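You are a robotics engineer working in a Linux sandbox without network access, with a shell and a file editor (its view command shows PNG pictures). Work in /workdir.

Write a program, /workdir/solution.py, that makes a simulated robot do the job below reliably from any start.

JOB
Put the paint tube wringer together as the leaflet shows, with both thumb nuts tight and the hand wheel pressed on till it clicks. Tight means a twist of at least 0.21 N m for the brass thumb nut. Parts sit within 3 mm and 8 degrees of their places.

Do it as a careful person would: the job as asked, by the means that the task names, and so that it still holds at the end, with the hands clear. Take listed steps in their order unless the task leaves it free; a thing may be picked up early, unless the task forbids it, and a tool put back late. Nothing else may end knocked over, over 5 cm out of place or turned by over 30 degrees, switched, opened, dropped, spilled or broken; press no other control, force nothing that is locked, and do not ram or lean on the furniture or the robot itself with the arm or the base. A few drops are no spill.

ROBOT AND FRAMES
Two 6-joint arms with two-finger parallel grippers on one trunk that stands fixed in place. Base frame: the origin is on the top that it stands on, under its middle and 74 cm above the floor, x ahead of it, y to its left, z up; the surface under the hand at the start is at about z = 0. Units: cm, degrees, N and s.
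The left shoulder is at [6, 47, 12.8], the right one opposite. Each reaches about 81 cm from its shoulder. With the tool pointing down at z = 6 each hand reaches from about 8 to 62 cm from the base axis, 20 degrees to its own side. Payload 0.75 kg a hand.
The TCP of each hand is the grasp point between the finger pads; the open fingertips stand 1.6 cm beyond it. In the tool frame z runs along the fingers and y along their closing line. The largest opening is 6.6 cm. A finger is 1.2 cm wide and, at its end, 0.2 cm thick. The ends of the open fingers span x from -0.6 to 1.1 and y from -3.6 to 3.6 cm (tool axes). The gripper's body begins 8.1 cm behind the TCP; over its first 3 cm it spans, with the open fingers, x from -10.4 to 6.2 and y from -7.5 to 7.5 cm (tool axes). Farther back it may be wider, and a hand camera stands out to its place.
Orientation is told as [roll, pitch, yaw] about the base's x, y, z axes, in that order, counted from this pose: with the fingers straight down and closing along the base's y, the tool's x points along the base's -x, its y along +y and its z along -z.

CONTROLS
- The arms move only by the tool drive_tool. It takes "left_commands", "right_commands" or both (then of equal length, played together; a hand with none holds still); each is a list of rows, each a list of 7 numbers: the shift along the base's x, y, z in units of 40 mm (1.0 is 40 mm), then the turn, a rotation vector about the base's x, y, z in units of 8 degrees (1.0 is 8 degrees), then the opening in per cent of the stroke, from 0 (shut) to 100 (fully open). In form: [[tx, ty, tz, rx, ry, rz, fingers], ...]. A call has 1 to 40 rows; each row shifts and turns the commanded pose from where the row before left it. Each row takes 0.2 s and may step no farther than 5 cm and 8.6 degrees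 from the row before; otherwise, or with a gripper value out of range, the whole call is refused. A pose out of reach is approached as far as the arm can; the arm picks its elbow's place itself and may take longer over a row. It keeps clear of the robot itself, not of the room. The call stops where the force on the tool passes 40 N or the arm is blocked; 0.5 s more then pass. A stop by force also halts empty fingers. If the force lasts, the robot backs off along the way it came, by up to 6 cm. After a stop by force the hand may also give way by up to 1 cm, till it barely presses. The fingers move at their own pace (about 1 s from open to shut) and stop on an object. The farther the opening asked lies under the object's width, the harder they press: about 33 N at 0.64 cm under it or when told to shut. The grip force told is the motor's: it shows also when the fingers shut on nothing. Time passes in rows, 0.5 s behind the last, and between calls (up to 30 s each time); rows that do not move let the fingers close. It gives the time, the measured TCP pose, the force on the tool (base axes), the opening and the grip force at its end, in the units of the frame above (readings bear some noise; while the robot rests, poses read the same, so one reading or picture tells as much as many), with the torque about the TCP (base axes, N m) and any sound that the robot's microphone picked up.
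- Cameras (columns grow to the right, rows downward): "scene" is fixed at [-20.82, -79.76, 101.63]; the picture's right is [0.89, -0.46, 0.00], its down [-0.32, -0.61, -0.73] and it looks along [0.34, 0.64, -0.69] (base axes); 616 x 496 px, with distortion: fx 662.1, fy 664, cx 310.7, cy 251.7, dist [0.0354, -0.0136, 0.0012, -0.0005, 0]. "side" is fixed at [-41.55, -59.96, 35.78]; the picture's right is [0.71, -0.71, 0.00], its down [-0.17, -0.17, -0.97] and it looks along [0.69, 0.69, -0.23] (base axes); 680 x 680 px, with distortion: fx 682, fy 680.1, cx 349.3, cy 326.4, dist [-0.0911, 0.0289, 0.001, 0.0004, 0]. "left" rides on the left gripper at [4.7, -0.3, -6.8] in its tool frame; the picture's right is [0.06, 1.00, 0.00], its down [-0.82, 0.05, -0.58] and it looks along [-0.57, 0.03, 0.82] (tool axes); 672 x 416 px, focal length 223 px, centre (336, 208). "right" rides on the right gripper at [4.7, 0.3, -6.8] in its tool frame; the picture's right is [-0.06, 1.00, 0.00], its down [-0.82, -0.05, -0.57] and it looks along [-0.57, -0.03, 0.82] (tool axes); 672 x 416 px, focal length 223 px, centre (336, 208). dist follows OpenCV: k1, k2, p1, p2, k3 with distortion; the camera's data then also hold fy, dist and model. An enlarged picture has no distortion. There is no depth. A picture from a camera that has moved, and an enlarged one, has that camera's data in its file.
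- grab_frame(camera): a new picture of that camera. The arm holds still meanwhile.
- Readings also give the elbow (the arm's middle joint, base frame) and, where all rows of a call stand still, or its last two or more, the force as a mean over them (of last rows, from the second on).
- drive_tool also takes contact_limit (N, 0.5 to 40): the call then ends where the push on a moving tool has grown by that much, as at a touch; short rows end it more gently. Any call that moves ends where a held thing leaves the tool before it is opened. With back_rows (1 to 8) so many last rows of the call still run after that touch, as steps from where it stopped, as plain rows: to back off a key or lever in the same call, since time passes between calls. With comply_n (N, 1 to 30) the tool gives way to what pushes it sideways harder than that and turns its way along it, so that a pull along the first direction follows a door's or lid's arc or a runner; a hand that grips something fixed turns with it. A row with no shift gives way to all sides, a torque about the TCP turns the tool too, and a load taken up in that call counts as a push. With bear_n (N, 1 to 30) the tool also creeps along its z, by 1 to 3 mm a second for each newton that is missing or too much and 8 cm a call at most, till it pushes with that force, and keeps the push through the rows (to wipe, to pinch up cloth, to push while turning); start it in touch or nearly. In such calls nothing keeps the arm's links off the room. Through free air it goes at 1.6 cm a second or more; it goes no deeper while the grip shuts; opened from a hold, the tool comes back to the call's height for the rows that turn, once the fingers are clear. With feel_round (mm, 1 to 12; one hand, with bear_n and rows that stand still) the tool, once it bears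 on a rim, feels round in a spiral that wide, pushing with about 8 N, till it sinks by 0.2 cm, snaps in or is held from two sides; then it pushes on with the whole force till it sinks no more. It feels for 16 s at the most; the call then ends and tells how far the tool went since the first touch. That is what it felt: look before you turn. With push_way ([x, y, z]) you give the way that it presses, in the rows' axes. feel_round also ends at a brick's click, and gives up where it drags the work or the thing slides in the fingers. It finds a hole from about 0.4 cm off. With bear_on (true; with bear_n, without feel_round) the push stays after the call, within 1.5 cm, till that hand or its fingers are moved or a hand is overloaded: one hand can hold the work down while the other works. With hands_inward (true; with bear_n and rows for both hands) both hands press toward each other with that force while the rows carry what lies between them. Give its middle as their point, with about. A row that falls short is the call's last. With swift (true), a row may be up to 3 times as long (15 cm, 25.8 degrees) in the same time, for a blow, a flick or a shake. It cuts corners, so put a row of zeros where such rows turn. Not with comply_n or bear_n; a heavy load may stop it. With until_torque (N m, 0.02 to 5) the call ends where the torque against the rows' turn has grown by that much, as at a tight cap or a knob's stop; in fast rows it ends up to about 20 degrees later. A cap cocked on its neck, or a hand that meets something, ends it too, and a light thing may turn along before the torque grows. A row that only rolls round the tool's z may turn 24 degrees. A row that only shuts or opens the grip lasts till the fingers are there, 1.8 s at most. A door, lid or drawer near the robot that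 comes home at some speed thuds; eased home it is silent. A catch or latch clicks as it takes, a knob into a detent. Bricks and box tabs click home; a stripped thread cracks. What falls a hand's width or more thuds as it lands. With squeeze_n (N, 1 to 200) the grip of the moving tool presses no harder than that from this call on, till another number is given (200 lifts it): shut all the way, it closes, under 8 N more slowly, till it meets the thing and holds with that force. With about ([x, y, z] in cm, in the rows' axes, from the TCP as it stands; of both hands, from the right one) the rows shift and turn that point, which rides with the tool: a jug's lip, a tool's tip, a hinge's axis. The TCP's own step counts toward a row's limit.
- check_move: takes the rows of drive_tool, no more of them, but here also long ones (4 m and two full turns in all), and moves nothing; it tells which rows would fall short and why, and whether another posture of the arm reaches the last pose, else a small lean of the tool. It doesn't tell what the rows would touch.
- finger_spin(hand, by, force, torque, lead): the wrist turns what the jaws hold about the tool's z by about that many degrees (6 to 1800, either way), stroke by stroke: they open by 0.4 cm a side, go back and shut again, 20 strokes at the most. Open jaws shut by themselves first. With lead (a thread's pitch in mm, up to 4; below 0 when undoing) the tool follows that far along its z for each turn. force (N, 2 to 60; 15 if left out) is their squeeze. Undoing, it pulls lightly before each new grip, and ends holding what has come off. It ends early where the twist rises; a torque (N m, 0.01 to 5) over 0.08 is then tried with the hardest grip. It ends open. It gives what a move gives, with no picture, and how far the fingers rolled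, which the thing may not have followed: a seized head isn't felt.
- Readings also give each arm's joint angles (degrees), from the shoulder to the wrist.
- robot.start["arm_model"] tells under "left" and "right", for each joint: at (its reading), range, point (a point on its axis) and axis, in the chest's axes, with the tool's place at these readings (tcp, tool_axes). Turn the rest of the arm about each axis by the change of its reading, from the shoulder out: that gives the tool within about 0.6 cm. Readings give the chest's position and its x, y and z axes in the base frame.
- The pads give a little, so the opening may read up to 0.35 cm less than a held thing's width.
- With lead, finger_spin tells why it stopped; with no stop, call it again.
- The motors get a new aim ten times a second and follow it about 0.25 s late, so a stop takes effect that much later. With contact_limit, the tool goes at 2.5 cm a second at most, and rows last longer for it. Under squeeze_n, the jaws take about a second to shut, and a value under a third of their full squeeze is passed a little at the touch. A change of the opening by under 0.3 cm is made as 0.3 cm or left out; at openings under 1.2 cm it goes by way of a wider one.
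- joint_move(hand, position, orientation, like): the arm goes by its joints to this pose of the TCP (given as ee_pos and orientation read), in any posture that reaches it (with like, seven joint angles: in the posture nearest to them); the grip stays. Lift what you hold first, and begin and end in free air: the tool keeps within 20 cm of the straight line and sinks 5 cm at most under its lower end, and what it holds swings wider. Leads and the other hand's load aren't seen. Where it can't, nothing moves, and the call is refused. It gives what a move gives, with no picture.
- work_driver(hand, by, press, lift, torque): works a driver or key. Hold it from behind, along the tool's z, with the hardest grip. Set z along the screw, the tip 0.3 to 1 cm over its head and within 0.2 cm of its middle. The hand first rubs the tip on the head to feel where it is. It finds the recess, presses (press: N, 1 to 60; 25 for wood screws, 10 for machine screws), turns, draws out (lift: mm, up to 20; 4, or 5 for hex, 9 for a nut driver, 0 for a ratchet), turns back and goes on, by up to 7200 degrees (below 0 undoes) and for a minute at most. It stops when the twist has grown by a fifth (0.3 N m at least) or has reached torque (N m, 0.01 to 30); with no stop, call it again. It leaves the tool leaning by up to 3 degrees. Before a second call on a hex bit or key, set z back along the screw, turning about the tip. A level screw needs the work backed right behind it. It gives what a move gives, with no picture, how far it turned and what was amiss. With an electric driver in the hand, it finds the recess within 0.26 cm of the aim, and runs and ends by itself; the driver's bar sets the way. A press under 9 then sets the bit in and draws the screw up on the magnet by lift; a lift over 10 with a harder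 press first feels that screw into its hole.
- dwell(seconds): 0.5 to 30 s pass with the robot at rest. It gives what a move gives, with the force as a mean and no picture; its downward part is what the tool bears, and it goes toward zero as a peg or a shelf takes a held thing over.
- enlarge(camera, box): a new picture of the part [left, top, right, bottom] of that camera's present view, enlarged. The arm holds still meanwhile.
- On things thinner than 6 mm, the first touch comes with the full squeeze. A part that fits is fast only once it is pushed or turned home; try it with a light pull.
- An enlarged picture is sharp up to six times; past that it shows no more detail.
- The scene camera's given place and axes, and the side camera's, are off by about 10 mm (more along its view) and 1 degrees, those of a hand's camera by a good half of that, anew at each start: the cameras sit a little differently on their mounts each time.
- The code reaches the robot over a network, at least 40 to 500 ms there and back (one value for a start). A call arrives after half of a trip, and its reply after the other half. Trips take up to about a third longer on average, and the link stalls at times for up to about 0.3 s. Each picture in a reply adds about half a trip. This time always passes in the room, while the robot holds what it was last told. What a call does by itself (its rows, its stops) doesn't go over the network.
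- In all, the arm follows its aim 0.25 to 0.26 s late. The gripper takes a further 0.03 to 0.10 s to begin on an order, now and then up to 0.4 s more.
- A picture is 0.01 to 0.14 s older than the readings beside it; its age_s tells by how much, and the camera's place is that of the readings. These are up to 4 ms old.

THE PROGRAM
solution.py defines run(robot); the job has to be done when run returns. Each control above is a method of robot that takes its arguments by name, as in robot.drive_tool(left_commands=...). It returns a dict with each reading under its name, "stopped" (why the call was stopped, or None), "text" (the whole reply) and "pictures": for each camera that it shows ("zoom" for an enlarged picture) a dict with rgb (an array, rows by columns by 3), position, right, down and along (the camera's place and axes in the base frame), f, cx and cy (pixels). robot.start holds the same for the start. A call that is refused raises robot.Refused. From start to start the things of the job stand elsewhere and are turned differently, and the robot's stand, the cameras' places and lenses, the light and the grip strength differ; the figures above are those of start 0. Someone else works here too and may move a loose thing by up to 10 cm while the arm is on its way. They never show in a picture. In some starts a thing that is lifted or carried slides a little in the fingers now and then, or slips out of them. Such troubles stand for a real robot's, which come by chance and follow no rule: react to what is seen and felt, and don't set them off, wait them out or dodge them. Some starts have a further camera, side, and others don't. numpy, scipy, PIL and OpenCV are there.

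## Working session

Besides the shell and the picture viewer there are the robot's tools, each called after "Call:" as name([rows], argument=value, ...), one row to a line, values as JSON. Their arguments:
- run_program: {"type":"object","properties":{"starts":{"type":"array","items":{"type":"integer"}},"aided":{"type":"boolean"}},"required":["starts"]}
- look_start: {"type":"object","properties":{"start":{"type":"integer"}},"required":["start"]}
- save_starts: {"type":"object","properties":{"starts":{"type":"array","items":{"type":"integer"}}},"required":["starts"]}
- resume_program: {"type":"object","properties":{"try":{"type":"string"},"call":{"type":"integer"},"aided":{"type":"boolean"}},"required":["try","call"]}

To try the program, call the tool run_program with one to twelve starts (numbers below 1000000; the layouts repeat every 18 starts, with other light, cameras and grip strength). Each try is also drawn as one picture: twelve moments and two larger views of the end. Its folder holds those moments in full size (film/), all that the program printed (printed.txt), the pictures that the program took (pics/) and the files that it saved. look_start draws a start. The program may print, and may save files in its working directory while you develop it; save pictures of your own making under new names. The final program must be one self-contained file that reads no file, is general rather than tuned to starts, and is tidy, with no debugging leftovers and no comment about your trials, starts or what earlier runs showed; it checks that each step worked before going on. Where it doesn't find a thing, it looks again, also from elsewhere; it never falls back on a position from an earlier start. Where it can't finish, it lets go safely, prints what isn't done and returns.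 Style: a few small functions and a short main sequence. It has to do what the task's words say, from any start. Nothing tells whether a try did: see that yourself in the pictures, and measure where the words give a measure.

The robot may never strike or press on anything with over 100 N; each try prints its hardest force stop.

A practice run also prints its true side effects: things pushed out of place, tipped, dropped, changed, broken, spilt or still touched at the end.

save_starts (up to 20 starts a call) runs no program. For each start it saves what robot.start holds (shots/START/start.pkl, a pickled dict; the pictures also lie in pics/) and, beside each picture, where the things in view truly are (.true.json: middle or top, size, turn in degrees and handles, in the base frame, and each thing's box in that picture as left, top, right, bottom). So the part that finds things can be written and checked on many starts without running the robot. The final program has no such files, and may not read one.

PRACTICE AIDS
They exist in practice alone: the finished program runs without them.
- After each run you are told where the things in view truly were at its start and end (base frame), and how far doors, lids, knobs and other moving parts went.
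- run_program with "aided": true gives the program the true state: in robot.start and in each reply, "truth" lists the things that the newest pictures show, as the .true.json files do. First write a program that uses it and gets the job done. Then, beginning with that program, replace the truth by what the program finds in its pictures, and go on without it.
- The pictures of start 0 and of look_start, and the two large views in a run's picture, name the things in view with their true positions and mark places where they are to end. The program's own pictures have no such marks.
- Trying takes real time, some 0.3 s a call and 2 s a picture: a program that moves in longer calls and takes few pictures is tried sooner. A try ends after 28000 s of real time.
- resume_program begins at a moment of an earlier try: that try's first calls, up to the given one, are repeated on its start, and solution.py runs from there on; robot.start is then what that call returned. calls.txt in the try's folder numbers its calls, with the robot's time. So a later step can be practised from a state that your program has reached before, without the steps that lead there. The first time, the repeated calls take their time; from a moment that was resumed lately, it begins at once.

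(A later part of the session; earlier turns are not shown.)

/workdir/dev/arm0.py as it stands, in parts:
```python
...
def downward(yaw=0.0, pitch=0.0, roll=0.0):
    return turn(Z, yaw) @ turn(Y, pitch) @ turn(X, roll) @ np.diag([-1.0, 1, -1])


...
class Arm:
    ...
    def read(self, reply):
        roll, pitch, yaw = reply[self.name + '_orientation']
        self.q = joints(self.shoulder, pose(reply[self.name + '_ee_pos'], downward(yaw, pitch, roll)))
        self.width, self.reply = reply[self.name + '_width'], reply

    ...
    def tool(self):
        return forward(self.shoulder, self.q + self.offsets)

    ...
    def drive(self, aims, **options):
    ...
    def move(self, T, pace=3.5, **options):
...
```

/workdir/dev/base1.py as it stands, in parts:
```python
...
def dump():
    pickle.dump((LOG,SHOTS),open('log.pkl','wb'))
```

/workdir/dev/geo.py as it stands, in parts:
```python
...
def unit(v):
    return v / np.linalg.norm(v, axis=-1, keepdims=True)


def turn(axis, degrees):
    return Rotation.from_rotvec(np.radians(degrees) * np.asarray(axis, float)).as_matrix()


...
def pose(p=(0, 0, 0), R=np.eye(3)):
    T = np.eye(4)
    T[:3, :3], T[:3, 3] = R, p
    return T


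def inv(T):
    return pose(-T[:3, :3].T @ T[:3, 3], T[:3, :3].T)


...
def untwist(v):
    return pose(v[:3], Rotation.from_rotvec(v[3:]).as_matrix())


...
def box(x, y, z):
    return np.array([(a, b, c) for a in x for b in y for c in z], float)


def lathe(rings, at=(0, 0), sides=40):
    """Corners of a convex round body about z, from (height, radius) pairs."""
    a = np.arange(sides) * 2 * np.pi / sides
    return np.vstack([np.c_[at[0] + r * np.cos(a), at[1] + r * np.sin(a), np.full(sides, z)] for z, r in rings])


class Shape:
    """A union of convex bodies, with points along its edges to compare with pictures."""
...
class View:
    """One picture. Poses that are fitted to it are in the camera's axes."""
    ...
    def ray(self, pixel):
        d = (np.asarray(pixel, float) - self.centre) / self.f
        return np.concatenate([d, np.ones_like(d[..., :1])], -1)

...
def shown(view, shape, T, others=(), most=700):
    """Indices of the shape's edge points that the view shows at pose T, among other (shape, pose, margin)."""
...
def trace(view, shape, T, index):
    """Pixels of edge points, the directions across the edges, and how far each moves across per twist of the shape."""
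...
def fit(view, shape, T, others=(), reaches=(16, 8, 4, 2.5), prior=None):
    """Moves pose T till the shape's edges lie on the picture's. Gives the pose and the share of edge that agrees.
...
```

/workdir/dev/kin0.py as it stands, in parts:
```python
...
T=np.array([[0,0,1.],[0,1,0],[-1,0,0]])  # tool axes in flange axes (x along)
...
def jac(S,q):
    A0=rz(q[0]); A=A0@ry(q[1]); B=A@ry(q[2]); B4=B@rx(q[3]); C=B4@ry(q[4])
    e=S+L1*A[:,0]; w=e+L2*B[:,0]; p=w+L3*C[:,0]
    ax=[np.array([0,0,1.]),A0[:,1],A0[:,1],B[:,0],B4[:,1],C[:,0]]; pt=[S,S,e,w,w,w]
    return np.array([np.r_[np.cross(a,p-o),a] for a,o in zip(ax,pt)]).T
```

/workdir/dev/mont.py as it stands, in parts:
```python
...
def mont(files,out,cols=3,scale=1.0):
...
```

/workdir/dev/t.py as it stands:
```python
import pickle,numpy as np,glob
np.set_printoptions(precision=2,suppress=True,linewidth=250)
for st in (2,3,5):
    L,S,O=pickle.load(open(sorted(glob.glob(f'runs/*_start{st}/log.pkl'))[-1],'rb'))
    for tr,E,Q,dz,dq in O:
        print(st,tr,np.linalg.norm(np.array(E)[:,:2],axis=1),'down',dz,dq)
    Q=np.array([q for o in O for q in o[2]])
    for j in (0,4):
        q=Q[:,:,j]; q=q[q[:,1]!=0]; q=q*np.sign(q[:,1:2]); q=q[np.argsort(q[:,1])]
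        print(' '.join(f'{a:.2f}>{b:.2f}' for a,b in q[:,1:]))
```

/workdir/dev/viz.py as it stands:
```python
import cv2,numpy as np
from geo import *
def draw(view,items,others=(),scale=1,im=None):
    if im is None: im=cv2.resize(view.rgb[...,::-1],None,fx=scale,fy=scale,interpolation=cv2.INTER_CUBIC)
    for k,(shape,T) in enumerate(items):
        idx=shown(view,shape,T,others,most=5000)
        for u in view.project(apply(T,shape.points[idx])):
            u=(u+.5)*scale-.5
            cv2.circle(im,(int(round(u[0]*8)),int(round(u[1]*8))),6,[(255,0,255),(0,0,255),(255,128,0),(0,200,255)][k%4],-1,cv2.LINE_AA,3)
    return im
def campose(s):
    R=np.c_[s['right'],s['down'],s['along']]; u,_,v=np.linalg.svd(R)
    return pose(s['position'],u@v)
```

```bash
cd /workdir; python dev/t.py
```

```text
2 0 [0.1  0.16 0.  ] down [ 0.13 -0.06 -0.58] [-0.01  0.62  0.12  0.29 -0.32 -0.02]
2 1 [0.21 0.17 0.08 0.08 0.07 0.06 0.05 0.03] down [ 0.09 -0.11 -0.96] [-0.01  1.33 -0.11  0.07 -0.02 -0.23]
2 2 [0.21 0.21 0.07 0.07 0.14 0.05 0.04 0.07 0.04 0.03 0.1  0.04 0.1  0.04] down [-0.01 -0.01 -0.76] [-0.11  0.68  0.42  0.22 -0.35 -0.14]
2 3 [0.07 0.13 0.07 0.03] down [ 0.02 -0.03 -0.87] [-0.03  1.01 -0.02  0.08  0.11 -0.03]
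2 4 [0.23 0.38 0.2  0.16 0.12 0.09 0.08 0.02] down [-0.04  0.05 -0.61] [ 0.03  0.93 -0.14 -0.1   0.54  0.04]
2 5 [0.13 0.17 0.15 0.12 0.1  0.05 0.07 0.08 0.07 0.04 0.08 0.06 0.06 0.06] down [-0.04 -0.11 -0.62] [-0.13  0.63  0.21  0.03 -0.34 -0.23]
2 6 [0.11 0.09 0.03] down [-0.11 -0.08 -0.88] [-0.22  0.67  0.6   0.16 -0.59 -0.33]
2 7 [0.12 0.18 0.16 0.16 0.15 0.11 0.09 0.08 0.04 0.06 0.07 0.15 0.14 0.15] down [-0.04  0.07 -0.67] [-0.04  0.51  0.51  0.1  -0.25 -0.06]
2 8 [0.1  0.1  0.05 0.05 0.04 0.04 0.06 0.04 0.06 0.04 0.17 0.06 0.07 0.02] down [ 0.15 -0.08 -0.51] [-0.02  0.8  -0.12  0.31 -0.08  0.03]
2 9 [0.04 0.06 0.05 0.08 0.07 0.03] down [-0.01  0.01 -0.91] [-0.01  0.66  0.76  0.01 -0.71 -0.02]
0.18>0.20 0.19>0.11 0.19>-0.01 0.19>0.00 0.19>0.06 0.19>0.04 0.19>0.01 0.20>0.15 0.21>0.11 0.21>0.06 0.21>0.00 0.21>0.01 0.21>-0.04 0.21>0.06 0.21>0.05 0.21>0.01 0.22>0.09 0.22>0.13 0.22>0.08 0.22>-0.01 0.24>0.02 0.24>0.01 0.24>0.08 0.24>0.03 0.24>0.02 0.25>0.07 0.25>0.06 0.26>0.09 0.26>0.06 0.26>0.01 0.26>0.17 0.26>0.00 0.28>0.06 0.28>0.26 0.28>0.23 0.29>0.17 0.29>0.01 0.29>0.01 0.29>-0.00 0.29>-0.00 0.30>0.01 0.31>0.01 0.34>0.00 0.34>0.05 0.35>-0.02 0.35>0.03 0.35>0.03 0.36>0.24 0.36>0.10 0.38>0.08 0.39>0.03 0.39>0.02 0.42>0.18 0.43>0.06
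0.30>0.48 0.30>0.02 0.31>0.06 0.31>0.24 0.32>0.02 0.33>0.01 0.33>0.35 0.35>0.05 0.36>-0.04 0.36>-0.04 0.37>0.04 0.38>0.04 0.38>0.28 0.39>-0.02 0.40>0.17 0.41>0.12 0.41>0.38 0.42>0.07 0.43>0.29 0.44>0.24 0.44>0.53 0.44>0.15 0.44>0.22 0.46>0.53 0.46>0.21 0.46>0.07 0.48>0.05 0.48>0.40 0.48>0.24 0.49>0.25 0.50>0.23 0.50>0.04 0.51>0.37 0.54>-0.07 0.56>0.06 0.57>0.27 0.58>0.26 0.69>0.05 0.69>0.10 0.70>0.09 0.71>0.15 0.73>0.13 0.74>0.01 0.83>0.63 1.11>0.50
3 0 [0.01 0.06 0.03 0.03 0.05 0.05 0.04 0.09 0.  ] down [ 0.   -0.01 -0.68] [-0.04  0.57  0.39  0.07 -0.33 -0.05]
3 1 [0.18 0.18 0.06 0.02] down [-0.02 -0.11 -0.9 ] [ 0.02  1.25 -0.11 -0.26  0.14  0.04]
3 2 [0.14 0.15 0.08 0.03] down [ 0.04 -0.04 -1.  ] [ 0.03  1.23  0.03 -0.03  0.04  0.04]
3 3 [0.09 0.06 0.06 0.07 0.07 0.03 0.05 0.08 0.05 0.04 0.05 0.04 0.02] down [ 0.03 -0.09 -0.74] [ 0.03  0.9  -0.08 -0.12 -0.02  0.02]
3 4 [0.13 0.1  0.04 0.02] down [ 0.03 -0.01 -0.62] [ 0.05  0.9  -0.07 -0.04  0.19  0.06]
3 5 [0.24 0.23 0.14 0.11 0.11 0.07 0.08 0.06 0.03 0.02] down [ 0.07 -0.06 -0.92] [ 0.01  1.15 -0.02  0.07  0.01  0.01]
3 6 [0.12 0.13 0.11 0.07 0.03 0.02] down [ 0.06 -0.03 -0.89] [0.02 1.05 0.   0.07 0.06 0.02]
3 7 [0.13 0.17 0.05 0.04 0.04 0.13 0.11 0.12 0.08 0.08 0.08 0.13 0.08 0.1 ] down [ 0.09 -0.09 -0.72] [ 0.05  0.85  0.11 -0.01 -0.31  0.04]
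3 8 [0.17 0.17 0.08 0.05 0.12 0.09 0.09 0.06 0.08 0.05 0.04 0.02] down [ 0.07 -0.07 -0.72] [ 0.17  0.99  0.02 -0.27 -0.09  0.31]
3 9 [0.31 0.33 0.25 0.09 0.05 0.09 0.06 0.05 0.03 0.04 0.05 0.06 0.05 0.06] down [ 0.08 -0.08 -0.95] [ 0.05  1.25 -0.06 -0.03  0.01  0.26]
0.24>-0.00 0.25>0.01 0.26>0.05 0.26>0.04 0.26>0.01 0.27>0.07 0.27>0.08 0.28>0.13 0.29>0.06 0.29>0.01 0.29>-0.00 0.29>0.02 0.29>0.10 0.29>0.01 0.30>0.06 0.30>0.07 0.30>0.16 0.30>0.09 0.30>-0.04 0.31>0.01 0.31>0.09 0.32>0.15 0.32>0.04 0.32>0.01 0.32>-0.02 0.33>-0.02 0.35>0.10 0.36>0.04 0.36>0.17 0.36>-0.03 0.37>-0.01 0.37>0.04 0.37>-0.00 0.38>-0.01 0.38>0.05 0.38>0.08 0.39>0.14 0.39>0.02 0.40>0.20 0.43>0.04 0.43>0.06 0.43>0.02 0.45>0.22 0.46>-0.00 0.47>0.14 0.47>-0.00 0.47>0.14 0.48>0.17 0.49>0.33 0.54>0.05 0.55>0.10 0.58>0.14 0.61>0.10
0.42>-0.08 0.43>0.19 0.43>0.10 0.44>0.13 0.44>0.26 0.44>0.22 0.45>0.24 0.45>0.01 0.46>-0.02 0.47>0.03 0.48>0.16 0.49>0.17 0.50>0.40 0.51>0.01 0.51>0.02 0.51>0.01 0.51>0.29 0.52>0.04 0.53>0.15 0.56>0.27 0.56>0.38 0.56>-0.02 0.57>-0.00 0.58>0.03 0.61>0.00 0.62>0.21 0.62>0.36 0.63>0.15 0.63>0.24 0.63>0.20 0.65>0.13 0.65>0.06 0.65>-0.05 0.66>0.29 0.66>0.35 0.67>0.06 0.68>-0.09 0.71>0.17 0.71>0.18 0.71>0.20 0.72>0.28 0.74>0.45 0.74>0.64 0.78>-0.01 0.81>0.29 0.84>0.21 0.93>0.04 0.97>0.10 0.97>-0.00 1.00>0.09 1.00>0.14 1.01>0.10 1.03>0.38 1.10>0.10
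5 0 [0.08 0.06 0.12 0.06 0.07 0.06 0.04 0.04 0.02] down [ 0.11 -0.07 -0.57] [ 0.03  0.61  0.11  0.14 -0.3  -0.28]
5 1 [0.16 0.16 0.07 0.08 0.07 0.02] down [ 0.01 -0.12 -0.8 ] [-0.03  0.96  0.14 -0.09 -0.27 -0.02]
5 2 [0.13 0.05 0.01] down [ 0.05 -0.12 -0.64] [ 0.04  0.66  0.22 -0.14 -0.49  0.05]
5 3 [0.04 0.05 0.06 0.07 0.05 0.1  0.08 0.06 0.11 0.11 0.13 0.03] down [-0.07  0.2  -0.7 ] [ 0.04 -0.04  1.41 -0.   -1.07  0.02]
5 4 [0.03 0.07 0.03] down [ 0.02  0.04 -0.54] [0.04 0.63 0.15 0.02 0.02 0.03]
5 5 [0.12 0.12 0.09 0.07 0.1  0.05 0.03 0.08 0.05 0.04 0.01] down [-0.05  0.07 -0.72] [-0.03  0.28  0.96  0.05 -0.88  0.05]
5 6 [0.1  0.2  0.06 0.15 0.04 0.07 0.06 0.07 0.  ] down [ 0.03 -0.   -0.62] [-0.01  0.38  0.57  0.1  -0.56 -0.02]
5 7 [0.09 0.12 0.1  0.06 0.08 0.11 0.11 0.04 0.09 0.1  0.08 0.02] down [-0.02 -0.09 -0.58] [-0.03  0.65  0.14 -0.11 -0.22 -0.11]
5 8 [0.07 0.08 0.02] down [-0.01 -0.05 -0.47] [ 0.01  0.65  0.01 -0.11  0.01  0.02]
5 9 [0.13 0.14 0.07 0.04 0.1  0.1  0.03] down [ 0.02 -0.15 -0.74] [ 0.01  0.92  0.04 -0.18 -0.28  0.04]
0.20>0.11 0.20>-0.04 0.20>0.07 0.20>0.10 0.20>0.04 0.20>0.12 0.21>0.05 0.21>0.07 0.21>0.01 0.22>0.02 0.22>0.09 0.22>0.04 0.23>-0.03 0.23>0.02 0.23>0.04 0.24>-0.03 0.24>-0.03 0.24>0.09 0.24>0.05 0.25>0.05 0.26>0.08 0.26>0.03 0.26>-0.01 0.26>0.05 0.26>0.06 0.27>-0.01 0.29>0.05 0.29>0.06 0.30>0.05 0.30>-0.06 0.31>0.23 0.31>0.09 0.32>-0.01 0.33>0.05 0.33>0.04 0.33>0.01 0.38>0.30 0.38>0.07 0.39>0.15 0.40>0.17 0.41>0.10
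0.34>0.32 0.35>0.21 0.35>0.08 0.36>0.07 0.37>0.34 0.38>-0.01 0.39>0.14 0.39>0.32 0.39>-0.25 0.40>-0.01 0.40>0.39 0.40>0.29 0.40>0.15 0.41>0.08 0.41>0.25 0.43>0.35 0.44>-0.11 0.45>0.30 0.46>0.14 0.46>0.07 0.47>0.18 0.48>0.12 0.48>0.00 0.48>0.44 0.48>0.00 0.48>0.49 0.49>0.04 0.49>0.25 0.50>-0.04 0.52>0.37 0.53>0.24 0.53>0.14 0.54>0.36 0.54>-0.00 0.55>0.21 0.56>0.22 0.57>0.35 0.57>0.31 0.57>0.06 0.62>0.25 0.64>0.47 0.64>0.06 0.64>-0.03 0.74>0.48 0.76>-0.08 0.93>0.32
```

```bash
cd /workdir; cat > dev/x3.py <<'E'

import pickle
LOG=[]; SHOTS=[]; OUT=[]
def run(robot):
    try: main(robot)
    finally: pickle.dump((LOG,SHOTS,OUT),open('log.pkl','wb'))
def main(robot):
    L,R=Arm(robot,'left'),Arm(robot,'right')
    R.move(pose([20,-30,22],downward()))
    L.move(pose([27,7,22],downward(-50)))
    L.move(pose([27,7,17],downward(-50)))
    L.drive([L.q])
    def raw(rows,tag):
        L.read(robot.drive_tool(left_commands=[[r[0]/4,r[1]/4,r[2]/4,r[3]/8,r[4]/8,r[5]/8,100] for r in rows]))
        r=L.reply; OUT.append((tag,np.sum(rows,0),L.q,L.tool[:3,3],r['left_contact_force'],r['left_ft_torque'],r['left_joint angles']))
    z=[0]*6
    for i in range(5): raw([z],'zero')
    for i in range(3): raw([z]*4,'zero4')
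    for k in range(3):
        for i in range(6): raw([np.eye(6)[k]*.03*(-1)**i],f'tiny{k}')
    for i in range(6): raw([np.eye(6)[2]*.3*(-1)**i],f'z.3')
    for i in range(6): raw([np.eye(6)[2]*.3*(-1)**i,z,z],f'z.3+0')
    for i in range(6): raw([np.eye(6)[5]*.1*(-1)**i],f'yaw')
    for i in range(6): raw([np.eye(6)[2]*.3,-np.eye(6)[2]*.3],f'zz')
    for i in range(8): raw([np.eye(6)[2]*2,-np.eye(6)[2]*2],f'ZZ')
    for i in range(8): raw([np.eye(6)[2]*2,-np.eye(6)[2]*2,z,z],f'ZZ0')
    print(L.reply['text'])
E
cat dev/geo.py dev/arm0.py dev/x3.py > solution.py
cat > dev/t.py <<'E'
import pickle,numpy as np,glob,sys
sys.path.insert(0,'dev')
from kin0 import jac
np.set_printoptions(precision=2,suppress=True,linewidth=250,floatmode='fixed',sign=' ')
L,S,O=pickle.load(open(sorted(glob.glob(f'runs/*_start2/log.pkl'))[-1],'rb'))
c=np.zeros(6)
for tag,d,q,p,F,M,j in O:
    c=c+d; J=jac(np.array([6,47,12.8]),q); J[:3]/=100
    print(f'{tag:7}',c[:3],p-O[0][3],np.array(F),J.T@np.r_[F,M])
E
```

```text
(no output)
```

Call:
run_program(starts=[2], aided=true)

```text
start 2: the program ran to its end; ended at 77 s after 70 calls; force stops 0; side effects: none; picture: runs/011_start2/film.png
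truly, at the start (base frame, cm): brass roller middle [20.0, 23.2, 2.4], turned -56.0 degrees; steel roller middle [26.5, 24.0, 2.4], turned -58.0 degrees; white spacer block middle [28.2, -10.9, 1.3], turned 5.0 degrees; red pressure block middle [22.3, -33.0, 0.7], turned -173.0 degrees; white spacer block middle [24.3, 15.7, 1.3], turned 107.0 degrees; red pressure block middle [7.2, -23.2, 0.7], turned -146.0 degrees; bridge plate middle [34.5, 24.0, 1.8], turned -90.0 degrees; tube bed middle [37.8, 11.4, 3.0], turned -95.0 degrees; brass thumb nut middle [6.7, -7.9, 0.7], turned -59.0 degrees; brass thumb nut middle [25.7, -28.0, 0.8], turned -71.0 degrees; hand wheel middle [36.2, -20.3, 2.1], turned -85.0 degrees; wringer frame middle [24.0, 4.0, 6.5], turned -90.0 degrees; wringer board middle [28.0, 4.0, 1.3], turned -90.0 degrees; wringer leaflet middle [54.3, 2.4, 13.3], turned -84.0 degrees; saucer leaflet middle [57.9, 51.5, 13.3], turned -90.0 degrees
truly, at the end (base frame, cm): brass roller middle [20.0, 23.2, 2.4], turned -56.0 degrees; steel roller middle [26.5, 24.0, 2.4], turned -58.0 degrees; white spacer block middle [28.2, -10.9, 1.3], turned 5.0 degrees; red pressure block middle [22.3, -33.0, 0.7], turned -173.0 degrees; white spacer block middle [24.3, 15.7, 1.3], turned 107.0 degrees; red pressure block middle [7.2, -23.2, 0.7], turned -146.0 degrees; bridge plate middle [34.5, 24.0, 1.8], turned -90.0 degrees; tube bed middle [37.8, 11.4, 3.0], turned -95.0 degrees; brass thumb nut middle [6.7, -7.9, 0.7], turned -59.0 degrees; brass thumb nut middle [25.7, -28.0, 0.8], turned -71.0 degrees; hand wheel middle [36.2, -20.3, 2.1], turned -85.0 degrees; wringer frame middle [24.0, 4.0, 6.5], turned -90.0 degrees; wringer board middle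 [28.0, 4.0, 1.3], turned -90.0 degrees; wringer leaflet middle [54.3, 2.4, 13.3], turned -84.0 degrees
clock: 76.8
left_ee_pos: [26.94, 6.85, 17.53]
left_orientation: [-0.3, -0.6, -50.3]
left_contact_force: [2.4, -4.3, 3.6]
left_mean force: [2.8, -4.3, 3.69]
left_ft_torque: [0.18, 0.05, -0.04]
left_width: 6.59
left_finger_force: 0.1
left_joint angles: [62.4, 18.4, 0.0, 75.2, 0.2, 85.8, 12.0]
left_elbow: [13.01, 33.58, 39.41]
right_ee_pos: [19.62, -30.41, 22.79]
right_orientation: [0.7, -0.4, 0.0]
right_contact_force: [0.7, 1.3, 0.6]
right_mean force: [0.49, 0.73, 0.25]
right_ft_torque: [0.03, -0.04, -0.03]
right_width: 6.59
right_finger_force: 0.1
right_joint angles: [50.4, -27.9, 0.0, 116.6, 0.2, 90.6, 50.4]
right_elbow: [0.41, -53.8, 42.1]
left joints allow a turn about the tool's z of: [180.0, -160.0]
chest position: [-0.01, 0.01, 12.8]
chest axes: [[1.0, 0.0, 0.0], [0.0, 1.0, 0.0], [0.0, 0.0, 1.0]]
```

```bash
cd /workdir; python dev/t.py
```

```text
zero    [ 0.00  0.00  0.00] [ 0.00  0.00  0.00] [ 1.50 -4.20  1.50] [-0.25 -0.33 -1.27 -0.21 -0.71 -0.02]
zero    [ 0.00  0.00  0.00] [ 0.00  0.00  0.00] [ 1.50 -3.80  0.00] [-0.16  0.36 -0.72 -0.15 -0.62 -0.02]
zero    [ 0.00  0.00  0.00] [ 0.00  0.01  0.01] [ 1.30 -3.60  1.00] [-0.19 -0.16 -1.01 -0.16 -0.61 -0.03]
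zero    [ 0.00  0.00  0.00] [ 0.00  0.01  0.01] [ 1.70 -3.20  0.30] [ 0.07  0.14 -0.78 -0.07 -0.60 -0.05]
zero    [ 0.00  0.00  0.00] [ 0.00  0.01  0.02] [ 1.60 -2.60  0.40] [ 0.12  0.10 -0.65 -0.02 -0.45 -0.02]
zero4   [ 0.00  0.00  0.00] [ 0.01  0.01  0.02] [ 2.00 -3.90  0.70] [-0.02  0.03 -1.03 -0.06 -0.71  0.01]
zero4   [ 0.00  0.00  0.00] [ 0.01  0.01  0.03] [ 1.00 -3.00  0.10] [-0.24  0.18 -0.64 -0.13 -0.53  0.02]
zero4   [ 0.00  0.00  0.00] [ 0.01  0.02  0.04] [ 0.90 -2.70  0.00] [-0.22  0.25 -0.49 -0.12 -0.42  0.02]
tiny0   [ 0.03  0.00  0.00] [ 0.01  0.02  0.05] [ 1.90 -2.40  0.30] [ 0.27  0.16 -0.59  0.08 -0.43 -0.01]
tiny0   [ 0.00  0.00  0.00] [ 0.01  0.02  0.05] [ 0.50 -1.60  0.60] [-0.11  0.02 -0.33 -0.08 -0.11 -0.02]
tiny0   [ 0.03  0.00  0.00] [ 0.04 -0.00  0.09] [-0.30 -0.60 -1.20] [-0.22  0.46  0.18 -0.17 -0.17 -0.02]
tiny0   [ 0.00  0.00  0.00] [ 0.04 -0.01  0.10] [-0.30  0.00 -0.60] [-0.07  0.23  0.17 -0.09 -0.01 -0.05]
tiny0   [ 0.03  0.00  0.00] [ 0.05 -0.01  0.11] [ 0.80 -1.40  0.30] [ 0.06  0.03 -0.35 -0.03 -0.22 -0.03]
tiny0   [ 0.00  0.00  0.00] [ 0.05 -0.01  0.12] [-0.20 -1.70 -0.10] [-0.40  0.17 -0.22 -0.26 -0.22 -0.03]
tiny1   [ 0.00  0.03  0.00] [ 0.06 -0.01  0.12] [-0.50 -1.20  0.20] [-0.43  0.01 -0.18 -0.23 -0.10 -0.02]
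tiny1   [ 0.00  0.00  0.00] [ 0.07 -0.00  0.13] [-0.20 -1.80 -0.30] [-0.40  0.28 -0.17 -0.21 -0.22 -0.05]
tiny1   [ 0.00  0.03  0.00] [ 0.08 -0.00  0.14] [-0.50 -0.10 -1.40] [-0.17  0.60  0.43 -0.15  0.01 -0.05]
tiny1   [ 0.00  0.00  0.00] [ 0.09 -0.02  0.14] [ 3.80 -7.20  2.30] [ 0.05 -0.49 -2.30  0.01 -1.42 -0.02]
tiny1   [ 0.00  0.03  0.00] [ 0.08 -0.00  0.13] [ 1.70 -5.50  1.70] [-0.43 -0.39 -1.64 -0.22 -0.99 -0.03]
tiny1   [ 0.00  0.00  0.00] [ 0.08  0.01  0.13] [ 1.50 -3.10  0.70] [-0.02 -0.22 -1.03 -0.09 -0.73 -0.02]
tiny2   [ 0.00  0.00  0.03] [ 0.08  0.01  0.13] [ 2.50 -3.00 -0.20] [ 0.36  0.29 -0.75  0.10 -0.72  0.02]
tiny2   [ 0.00  0.00  0.00] [ 0.08  0.02  0.13] [ 1.50 -3.00  0.80] [-0.01 -0.24 -1.01 -0.03 -0.69 -0.01]
tiny2   [ 0.00  0.00  0.03] [ 0.08  0.02  0.14] [-0.20 -1.30 -1.50] [-0.34  0.52  0.01 -0.23 -0.41 -0.01]
tiny2   [ 0.00  0.00  0.00] [ 0.08  0.03  0.14] [ 1.70 -3.50  0.20] [-0.04  0.04 -0.97 -0.11 -0.81 -0.01]
tiny2   [ 0.00  0.00  0.03] [ 0.08  0.03  0.14] [ 1.80 -4.10  1.00] [-0.10 -0.26 -1.30 -0.09 -0.89 -0.03]
tiny2   [ 0.00  0.00  0.00] [ 0.08  0.04  0.14] [ 1.70 -3.00  1.00] [ 0.08 -0.31 -1.08 -0.01 -0.69 -0.02]
z.3     [ 0.00  0.00  0.30] [ 0.07  0.14  0.14] [-2.10  2.40 -3.70] [-0.36  1.35  1.61 -0.17  0.43  0.02]
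z.3     [ 0.00  0.00  0.00] [ 0.10  0.09  0.16] [ 2.30 -5.60  1.70] [-0.20 -0.30 -1.64 -0.14 -0.99 -0.04]
z.3     [ 0.00  0.00  0.30] [ 0.06  0.16  0.17] [-3.70  5.00 -4.10] [-0.42  1.37  2.38 -0.23  1.01 -0.02]
z.3     [ 0.00  0.00  0.00] [ 0.09  0.07  0.19] [ 1.80 -3.00  1.60] [ 0.13 -0.35 -1.03 -0.03 -0.47 -0.03]
z.3     [ 0.00  0.00  0.30] [ 0.08  0.09  0.20] [ 0.40 -1.60 -0.10] [-0.18 -0.09 -0.53 -0.09 -0.53  0.01]
z.3     [ 0.00  0.00  0.00] [ 0.11  0.04  0.20] [ 4.70 -8.80  4.10] [ 0.06 -1.25 -3.28  0.04 -1.82 -0.01]
z.3+0   [ 0.00  0.00  0.30] [ 0.08  0.12  0.21] [-1.20  1.30 -2.80] [-0.18  1.03  1.06 -0.09  0.18 -0.03]
z.3+0   [ 0.00  0.00  0.00] [ 0.10  0.08  0.22] [ 2.50 -3.50  1.30] [ 0.28 -0.21 -1.15  0.10 -0.66 -0.01]
z.3+0   [ 0.00  0.00  0.30] [ 0.06  0.15  0.23] [-1.90  4.90 -4.70] [ 0.31  1.69  2.37  0.09  0.84 -0.05]
z.3+0   [ 0.00  0.00  0.00] [ 0.09  0.11  0.25] [ 0.50 -1.30  0.10] [-0.06  0.23 -0.12 -0.06 -0.06 -0.01]
z.3+0   [ 0.00  0.00  0.30] [ 0.09  0.10  0.27] [-1.50  1.70 -3.20] [-0.22  1.15  1.25 -0.14  0.24 -0.03]
z.3+0   [ 0.00  0.00  0.00] [ 0.12  0.03  0.26] [ 2.00 -4.80  2.10] [-0.20 -0.54 -1.60 -0.09 -0.86 -0.00]
yaw     [ 0.00  0.00  0.00] [ 0.12  0.04  0.26] [ 1.50 -4.00  2.60] [-0.18 -0.81 -1.54 -0.11 -0.67 -0.05]
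yaw     [ 0.00  0.00  0.00] [ 0.12  0.04  0.25] [ 3.10 -5.00  1.30] [ 0.16 -0.23 -1.60  0.07 -1.07  0.04]
yaw     [ 0.00  0.00  0.00] [ 0.11  0.05  0.24] [ 2.70 -5.10  1.90] [ 0.01 -0.56 -1.81  0.01 -1.10  0.01]
yaw     [ 0.00  0.00  0.00] [ 0.11  0.05  0.24] [ 2.40 -4.00  2.20] [ 0.14 -0.75 -1.65  0.05 -0.88 -0.01]
yaw     [ 0.00  0.00  0.00] [ 0.11  0.06  0.24] [-0.70  0.10 -1.40] [-0.21  0.61  0.50 -0.15  0.07 -0.05]
yaw     [ 0.00  0.00  0.00] [ 0.11  0.06  0.24] [ 2.60 -5.30  1.50] [-0.03 -0.35 -1.69 -0.05 -1.11 -0.03]
zz      [ 0.00  0.00  0.00] [ 0.09  0.13  0.27] [-0.90  2.10 -1.90] [ 0.12  0.71  1.03  0.02  0.41 -0.04]
zz      [ 0.00  0.00  0.00] [ 0.09  0.13  0.28] [ 2.30 -3.30  1.30] [ 0.21 -0.22 -1.09  0.06 -0.61  0.02]
zz      [ 0.00  0.00  0.00] [ 0.09  0.13  0.29] [ 0.70 -2.40  0.20] [-0.21  0.21 -0.41 -0.14 -0.30 -0.01]
zz      [ 0.00  0.00  0.00] [ 0.12  0.08  0.26] [ 3.30 -8.80  3.70] [-0.49 -1.03 -2.95 -0.24 -1.63 -0.02]
zz      [ 0.00  0.00  0.00] [ 0.11  0.11  0.26] [ 0.90 -3.40  1.30] [-0.35 -0.23 -0.95 -0.17 -0.48 -0.00]
zz      [ 0.00  0.00  0.00] [ 0.11  0.11  0.26] [ 1.40 -3.10  2.10] [-0.08 -0.59 -1.18 -0.05 -0.47 -0.00]
ZZ      [ 0.00  0.00  0.00] [ 0.17  0.02  0.34] [ 3.00 -5.60  3.90] [ 0.05 -1.45 -2.55  0.07 -1.24 -0.02]
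ZZ      [ 0.00  0.00  0.00] [ 0.28 -0.10  0.99] [ 1.50 -4.00  4.20] [-0.24 -1.52 -2.02 -0.04 -0.69  0.00]
ZZ      [ 0.00  0.00  0.00] [ 0.23 -0.06  0.86] [ 3.00 -5.40  5.20] [ 0.07 -1.87 -2.73  0.09 -1.06  0.01]
ZZ      [ 0.00  0.00  0.00] [ 0.23 -0.06  0.78] [ 2.00 -5.20  4.70] [-0.31 -1.72 -2.48 -0.06 -0.97  0.03]
ZZ      [ 0.00  0.00  0.00] [ 0.25 -0.12  0.86] [ 2.50 -3.50  4.20] [ 0.24 -1.51 -2.01  0.18 -0.67  0.03]
ZZ      [ 0.00  0.00  0.00] [ 0.24  0.02  0.62] [ 2.80 -5.70  4.70] [-0.05 -1.60 -2.58  0.02 -1.05 -0.02]
ZZ      [ 0.00  0.00  0.00] [ 0.27  0.02  0.75] [ 3.80 -5.60  4.40] [ 0.39 -1.51 -2.63  0.22 -1.19 -0.04]
ZZ      [ 0.00  0.00  0.00] [ 0.30 -0.07  0.89] [ 1.70 -4.70  4.50] [-0.27 -1.65 -2.29 -0.07 -0.86 -0.03]
ZZ0     [ 0.00  0.00  0.00] [ 0.20  0.04  0.57] [ 3.40 -6.20  4.40] [ 0.07 -1.43 -2.65  0.07 -1.18 -0.00]
ZZ0     [ 0.00  0.00  0.00] [ 0.20  0.03  0.63] [ 3.00 -6.30  4.10] [-0.13 -1.36 -2.59  0.00 -1.23  0.02]
ZZ0     [ 0.00  0.00  0.00] [ 0.14 -0.09  0.66] [ 2.00 -4.60  3.90] [-0.17 -1.34 -2.08  0.01 -0.81  0.02]
ZZ0     [ 0.00  0.00  0.00] [ 0.23 -0.02  0.61] [ 2.50 -6.20  4.30] [-0.26 -1.40 -2.52 -0.09 -1.10 -0.03]
ZZ0     [ 0.00  0.00  0.00] [ 0.28 -0.07  0.85] [ 2.20 -5.60  4.90] [-0.30 -1.73 -2.58 -0.08 -1.01  0.01]
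ZZ0     [ 0.00  0.00  0.00] [ 0.20  0.01  0.63] [ 4.00 -6.40  4.90] [ 0.26 -1.69 -2.95  0.15 -1.34  0.01]
ZZ0     [ 0.00  0.00  0.00] [ 0.22  0.04  0.52] [ 2.90 -5.70  3.20] [-0.03 -0.98 -2.20  0.01 -1.11 -0.00]
ZZ0     [ 0.00  0.00  0.00] [ 0.25 -0.05  0.73] [ 2.40 -4.30  3.60] [ 0.02 -1.21 -1.98  0.07 -0.81  0.04]
```

```bash
cd /workdir; df -h . | tail -1; cat >> dev/geo.py <<'E'


def edge_maps(view, scale):
    """For eight directions, how strong an edge lies near each pixel of the picture shrunk by scale."""
    image = cv2.GaussianBlur(cv2.resize(view.tone, None, fx=1 / scale, fy=1 / scale, interpolation=cv2.INTER_AREA), (0, 0), 0.6)
    gx, gy = cv2.Sobel(image, -1, 1, 0) / 4, cv2.Sobel(image, -1, 0, 1) / 4
    xx, yy, xy = (gx * gx).sum(2), (gy * gy).sum(2), (gx * gy).sum(2)
    power, maps = xx + yy + 1e-9, []
    for a in np.arange(8) * np.pi / 8:
        aligned = (xx * np.cos(a) ** 2 + yy * np.sin(a) ** 2 + xy * np.sin(2 * a)) / power
        strength = (power / (power + 0.1 ** 2) * aligned ** 4).astype(np.float32)
        maps.append(cv2.GaussianBlur(cv2.dilate(strength, np.ones((2, 2))), (0, 0), 0.9))
    return np.array(maps)


def search(view, shape, guesses, doubt, others=(), keep=5):
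    """Slides each guessed pose over the picture by up to doubt cm, and gives the best few."""
    per_cm = view.f / np.mean([T[2, 3] for T in guesses])
    scale = max(1.0, per_cm * np.linalg.norm(np.ptp(shape.corners, axis=0)) ** 0.7 / 36)
    n = int(doubt * per_cm / scale / 1.5) + 1
    shifts = (np.mgrid[-n:n + 1, -n:n + 1].reshape(2, -1).T * 1.5).round().astype(int)
    pad = 2 * n + 2
    maps = np.pad(edge_maps(view, scale), ((0, 0), (pad, pad), (pad, pad)))
    ranked = []
    for T in guesses:
        index = shown(view, shape, T, others, most=70)
        if len(index) >= 12:
            uv, across, _ = trace(view, shape, T, index)
            u, v = ((uv + 0.5) / scale + 0.5).astype(int).T + pad
            k = (np.arctan2(across[:, 1], across[:, 0]) * 8 / np.pi).round().astype(int) % 8
            score = maps.take(np.ravel_multi_index((k, v, u), maps.shape) + (shifts @ [1, maps.shape[2]])[:, None]).mean(1)
            middle = uv.mean(0)
            a, b = unit(view.ray(middle)), unit(view.ray(middle + scale * shifts[score.argmax()]))
            ranked.append((score.max(), untwist(np.r_[0, 0, 0, np.cross(a, b)]) @ T))
    return [T for _, T in sorted(ranked, key=lambda r: -r[0])[:keep]], scale
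E
cat > dev/p1.py <<'E'
import sys; sys.path.insert(0,'dev')
from bundle import *; from mont import mont
import pickle,json,time,glob
np.set_printoptions(precision=2,suppress=True,linewidth=250)
def block(a=.6,b=.6,h=.7,cx=.1,cy=.08,cz=.12,L=1.05,yi=.6,yo=.85,hf=.45,fy=.08,fz=.1):
    B=[np.vstack([box((-a,a),(-b,b),(cz-h,h-cz)),box((cx-a,a-cx),(cy-b,b-cy),(-h,h))])]
    for s in (1,-1): B.append(np.vstack([box((-L,L),(s*yi,),(fz-hf,hf-fz)),box((-L,L),(s*(yi+fy),s*yo),(-hf,hf))]))
    return Shape(B,.05)
def nut(rh=.95,zh=-.3,rr=1.38,zr=.58,rt=1.32,ro=.33,h=.7,zr0=-.25):
    return Shape([lathe([(-h,rh),(zh,rh)]),lathe([(zh,rt),(zr0,rr),(zr,rr),(h,rt)])],.06,holes=[((0,0,h),ro,1),((0,0,-h),ro,-1)])
def wheel(rh=.9,z0=-1.5,zd=.1,R=2.27,amp=.08,c=.15,cz=.15,h=1.5,ch=.05):
    B=[lathe([(z0,rh-ch),(z0+ch,rh),(zd+.1,rh)])]
    for k in range(6):
        a=np.radians(np.r_[np.linspace(-15,15,7),np.linspace(165,195,7)]); r=R+amp*np.cos(12*a); a=a+k*np.pi/6
        B.append(np.vstack([np.c_[(r-i)*np.cos(a),(r-i)*np.sin(a),0*a+z] for z,i in ((zd,c),(zd+cz,0),(h-cz,0),(h,c))]))
    return Shape(B,.08)
def roller(R=1.24,L=3.3,c=.1,cz=.1,rc=.8,Lc=3.9,rj=.6,Lj=5.6,rs=.4,Ls=7.3,cs=.1,stub=True):
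    B=[lathe([(-L,R-c),(cz-L,R),(L-cz,R),(L,R-c)]),lathe([(-Lc,rc),(Lc,rc)]),lathe([(-Lj,rj),(Lj,rj)])]
    if stub: B.append(lathe([(Lj,rs),(Ls-2*cs,rs),(Ls,rs-cs)]))
    return Shape(B,.1)
def plate(a=2.3,b=5.7,h=.4,hx=1.523,hy=4.578,r=.38):
    return Shape([box((-a,a),(-b,b),(-h,h))],.1,holes=[((-s*hx,s*hy,u*h),r,u) for s in (1,-1) for u in (1,-1)])
def bed(a=1.7,b=2.8,h=2.4,zt=2.2):
    return Shape([box((-a,a),(-b,b),(-h,h))],.1)
def load(run,n):
    j=json.load(open(f'runs/{run}/pics/{n:03d}_zoom.json')); j['rgb']=cv2.imread(f'runs/{run}/pics/{n:03d}_zoom.png')[...,::-1]; return j
def shots(run): return pickle.load(open(f'runs/{run}/log.pkl','rb'))[1]
a70,a71,a80,a81=[shots(r) for r in ('007_start0','007_start1','008_start0','008_start1')]
up=lambda ys:[turn(Z,y) for y in ys]
D=dict(
 block=(block,[(s,[22.6,-14.8,1.3]) for s in [load('003_start0',6)]+a70[6:10]]+[(s,[19.5,-9.8,.7]) for s in [load('003_start0',10),a70[10]]+a80[6:8]],up(range(0,180,10))),
 nut=(nut,[(s,[31.5,-20.9,1.3]) for s in [load('003_start0',15)]+a80[:3]],up([0])),
 wheel=(wheel,[(s,[47,-21.3,1.7]) for s in [load('003_start0',19),load('003_start0',24)]+a80[3:6]]+[(s,[37.3,-17.9,2.1]) for s in a81[:3]],up(range(0,30,6))+[turn(Z,y)@turn(Y,53)@turn(Z,k) for y in range(0,360,15) for k in (0,10,20)]),
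 brass=(roller,[(s,[25,29,2.4]) for s in [load('003_start0',42)]+a71[:3]],[turn(X,90)]),
 steel=(lambda **p:roller(**p,stub=False),[(s,[31.5,29,2.4]) for s in [load('003_start0',45)]+a71[3:5]],[turn(X,90)]),
 plate=(plate,[(load('003_start0',47),[39.5,29,1.8])],up([0])),
 bed=(bed,[(load('003_start0',29),[39.4,-4.3,3])]+[(s,[41.1,-6,3]) for s in a81[3:]],up(range(0,180,10))))
if __name__=='__main__':
    ims=[]; out={}
    for name,(build,L,Rs) in D.items():
        S=build(); Ts=[]
        for s,p in L:
            v=View(s); C=inv(campose(s)); t=time.time()
            G,sc=search(v,S,[C@pose(np.array(p)+d*unit(p-np.array(s['position'])),R) for R in Rs for d in (-.7,0,.7)],2.0)
            t1=time.time()-t
            T,a=max((fit(v,S,T,reaches=(3*sc,2*sc,sc,4)) for T in G),key=lambda r:r[1]); Ts.append(T)
            print(name,round(a,2),round(sc,1),round(t1,2),round(time.time()-t,2)); ims.append(draw(v,[(S,T)]))
        out[name]=Ts
    pickle.dump(out,open('dev/p1.pkl','wb'))
    mont(ims,'v/a.png',6,.5)
E
python dev/p1.py
```

```text
/dev/vda        252G  1.8G   80G   3% /
block 0.57 6.3 0.11 0.28
block 0.48 5.4 0.1 0.27
block 0.59 5.6 0.1 0.25
block 0.53 5.6 0.09 0.22
block 0.46 5.6 0.09 0.24
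block 0.39 6.5 0.1 0.24
block 0.43 5.7 0.09 0.23
block 0.44 5.8 0.09 0.23
block 0.44 5.7 0.09 0.23
nut 0.73 7.7 0.01 0.1
nut 0.64 6.6 0.01 0.1
nut 0.68 6.6 0.01 0.1
nut 0.69 7.0 0.01 0.09
wheel 0.32 7.6 0.43 0.73
wheel 0.41 7.6 0.44 0.71
wheel 0.41 6.6 0.44 0.74
wheel 0.41 6.6 0.47 0.8
wheel 0.33 6.6 0.43 0.71
wheel 0.36 6.4 0.44 0.73
wheel 0.42 6.4 0.44 0.72
wheel 0.51 8.0 0.44 0.69
brass 0.51 7.1 0.01 0.12
brass 0.36 7.2 0.01 0.12
brass 0.68 7.7 0.01 0.12
brass 0.66 8.2 0.01 0.11
steel 0.65 6.5 0.01 0.1
steel 0.55 6.7 0.01 0.11
steel 0.67 6.8 0.01 0.12
plate 0.69 6.5 0.01 0.09
bed 0.84 5.7 0.05 0.12
bed 0.83 5.0 0.04 0.11
bed 0.83 5.1 0.04 0.11
bed 0.83 4.9 0.04 0.11
```

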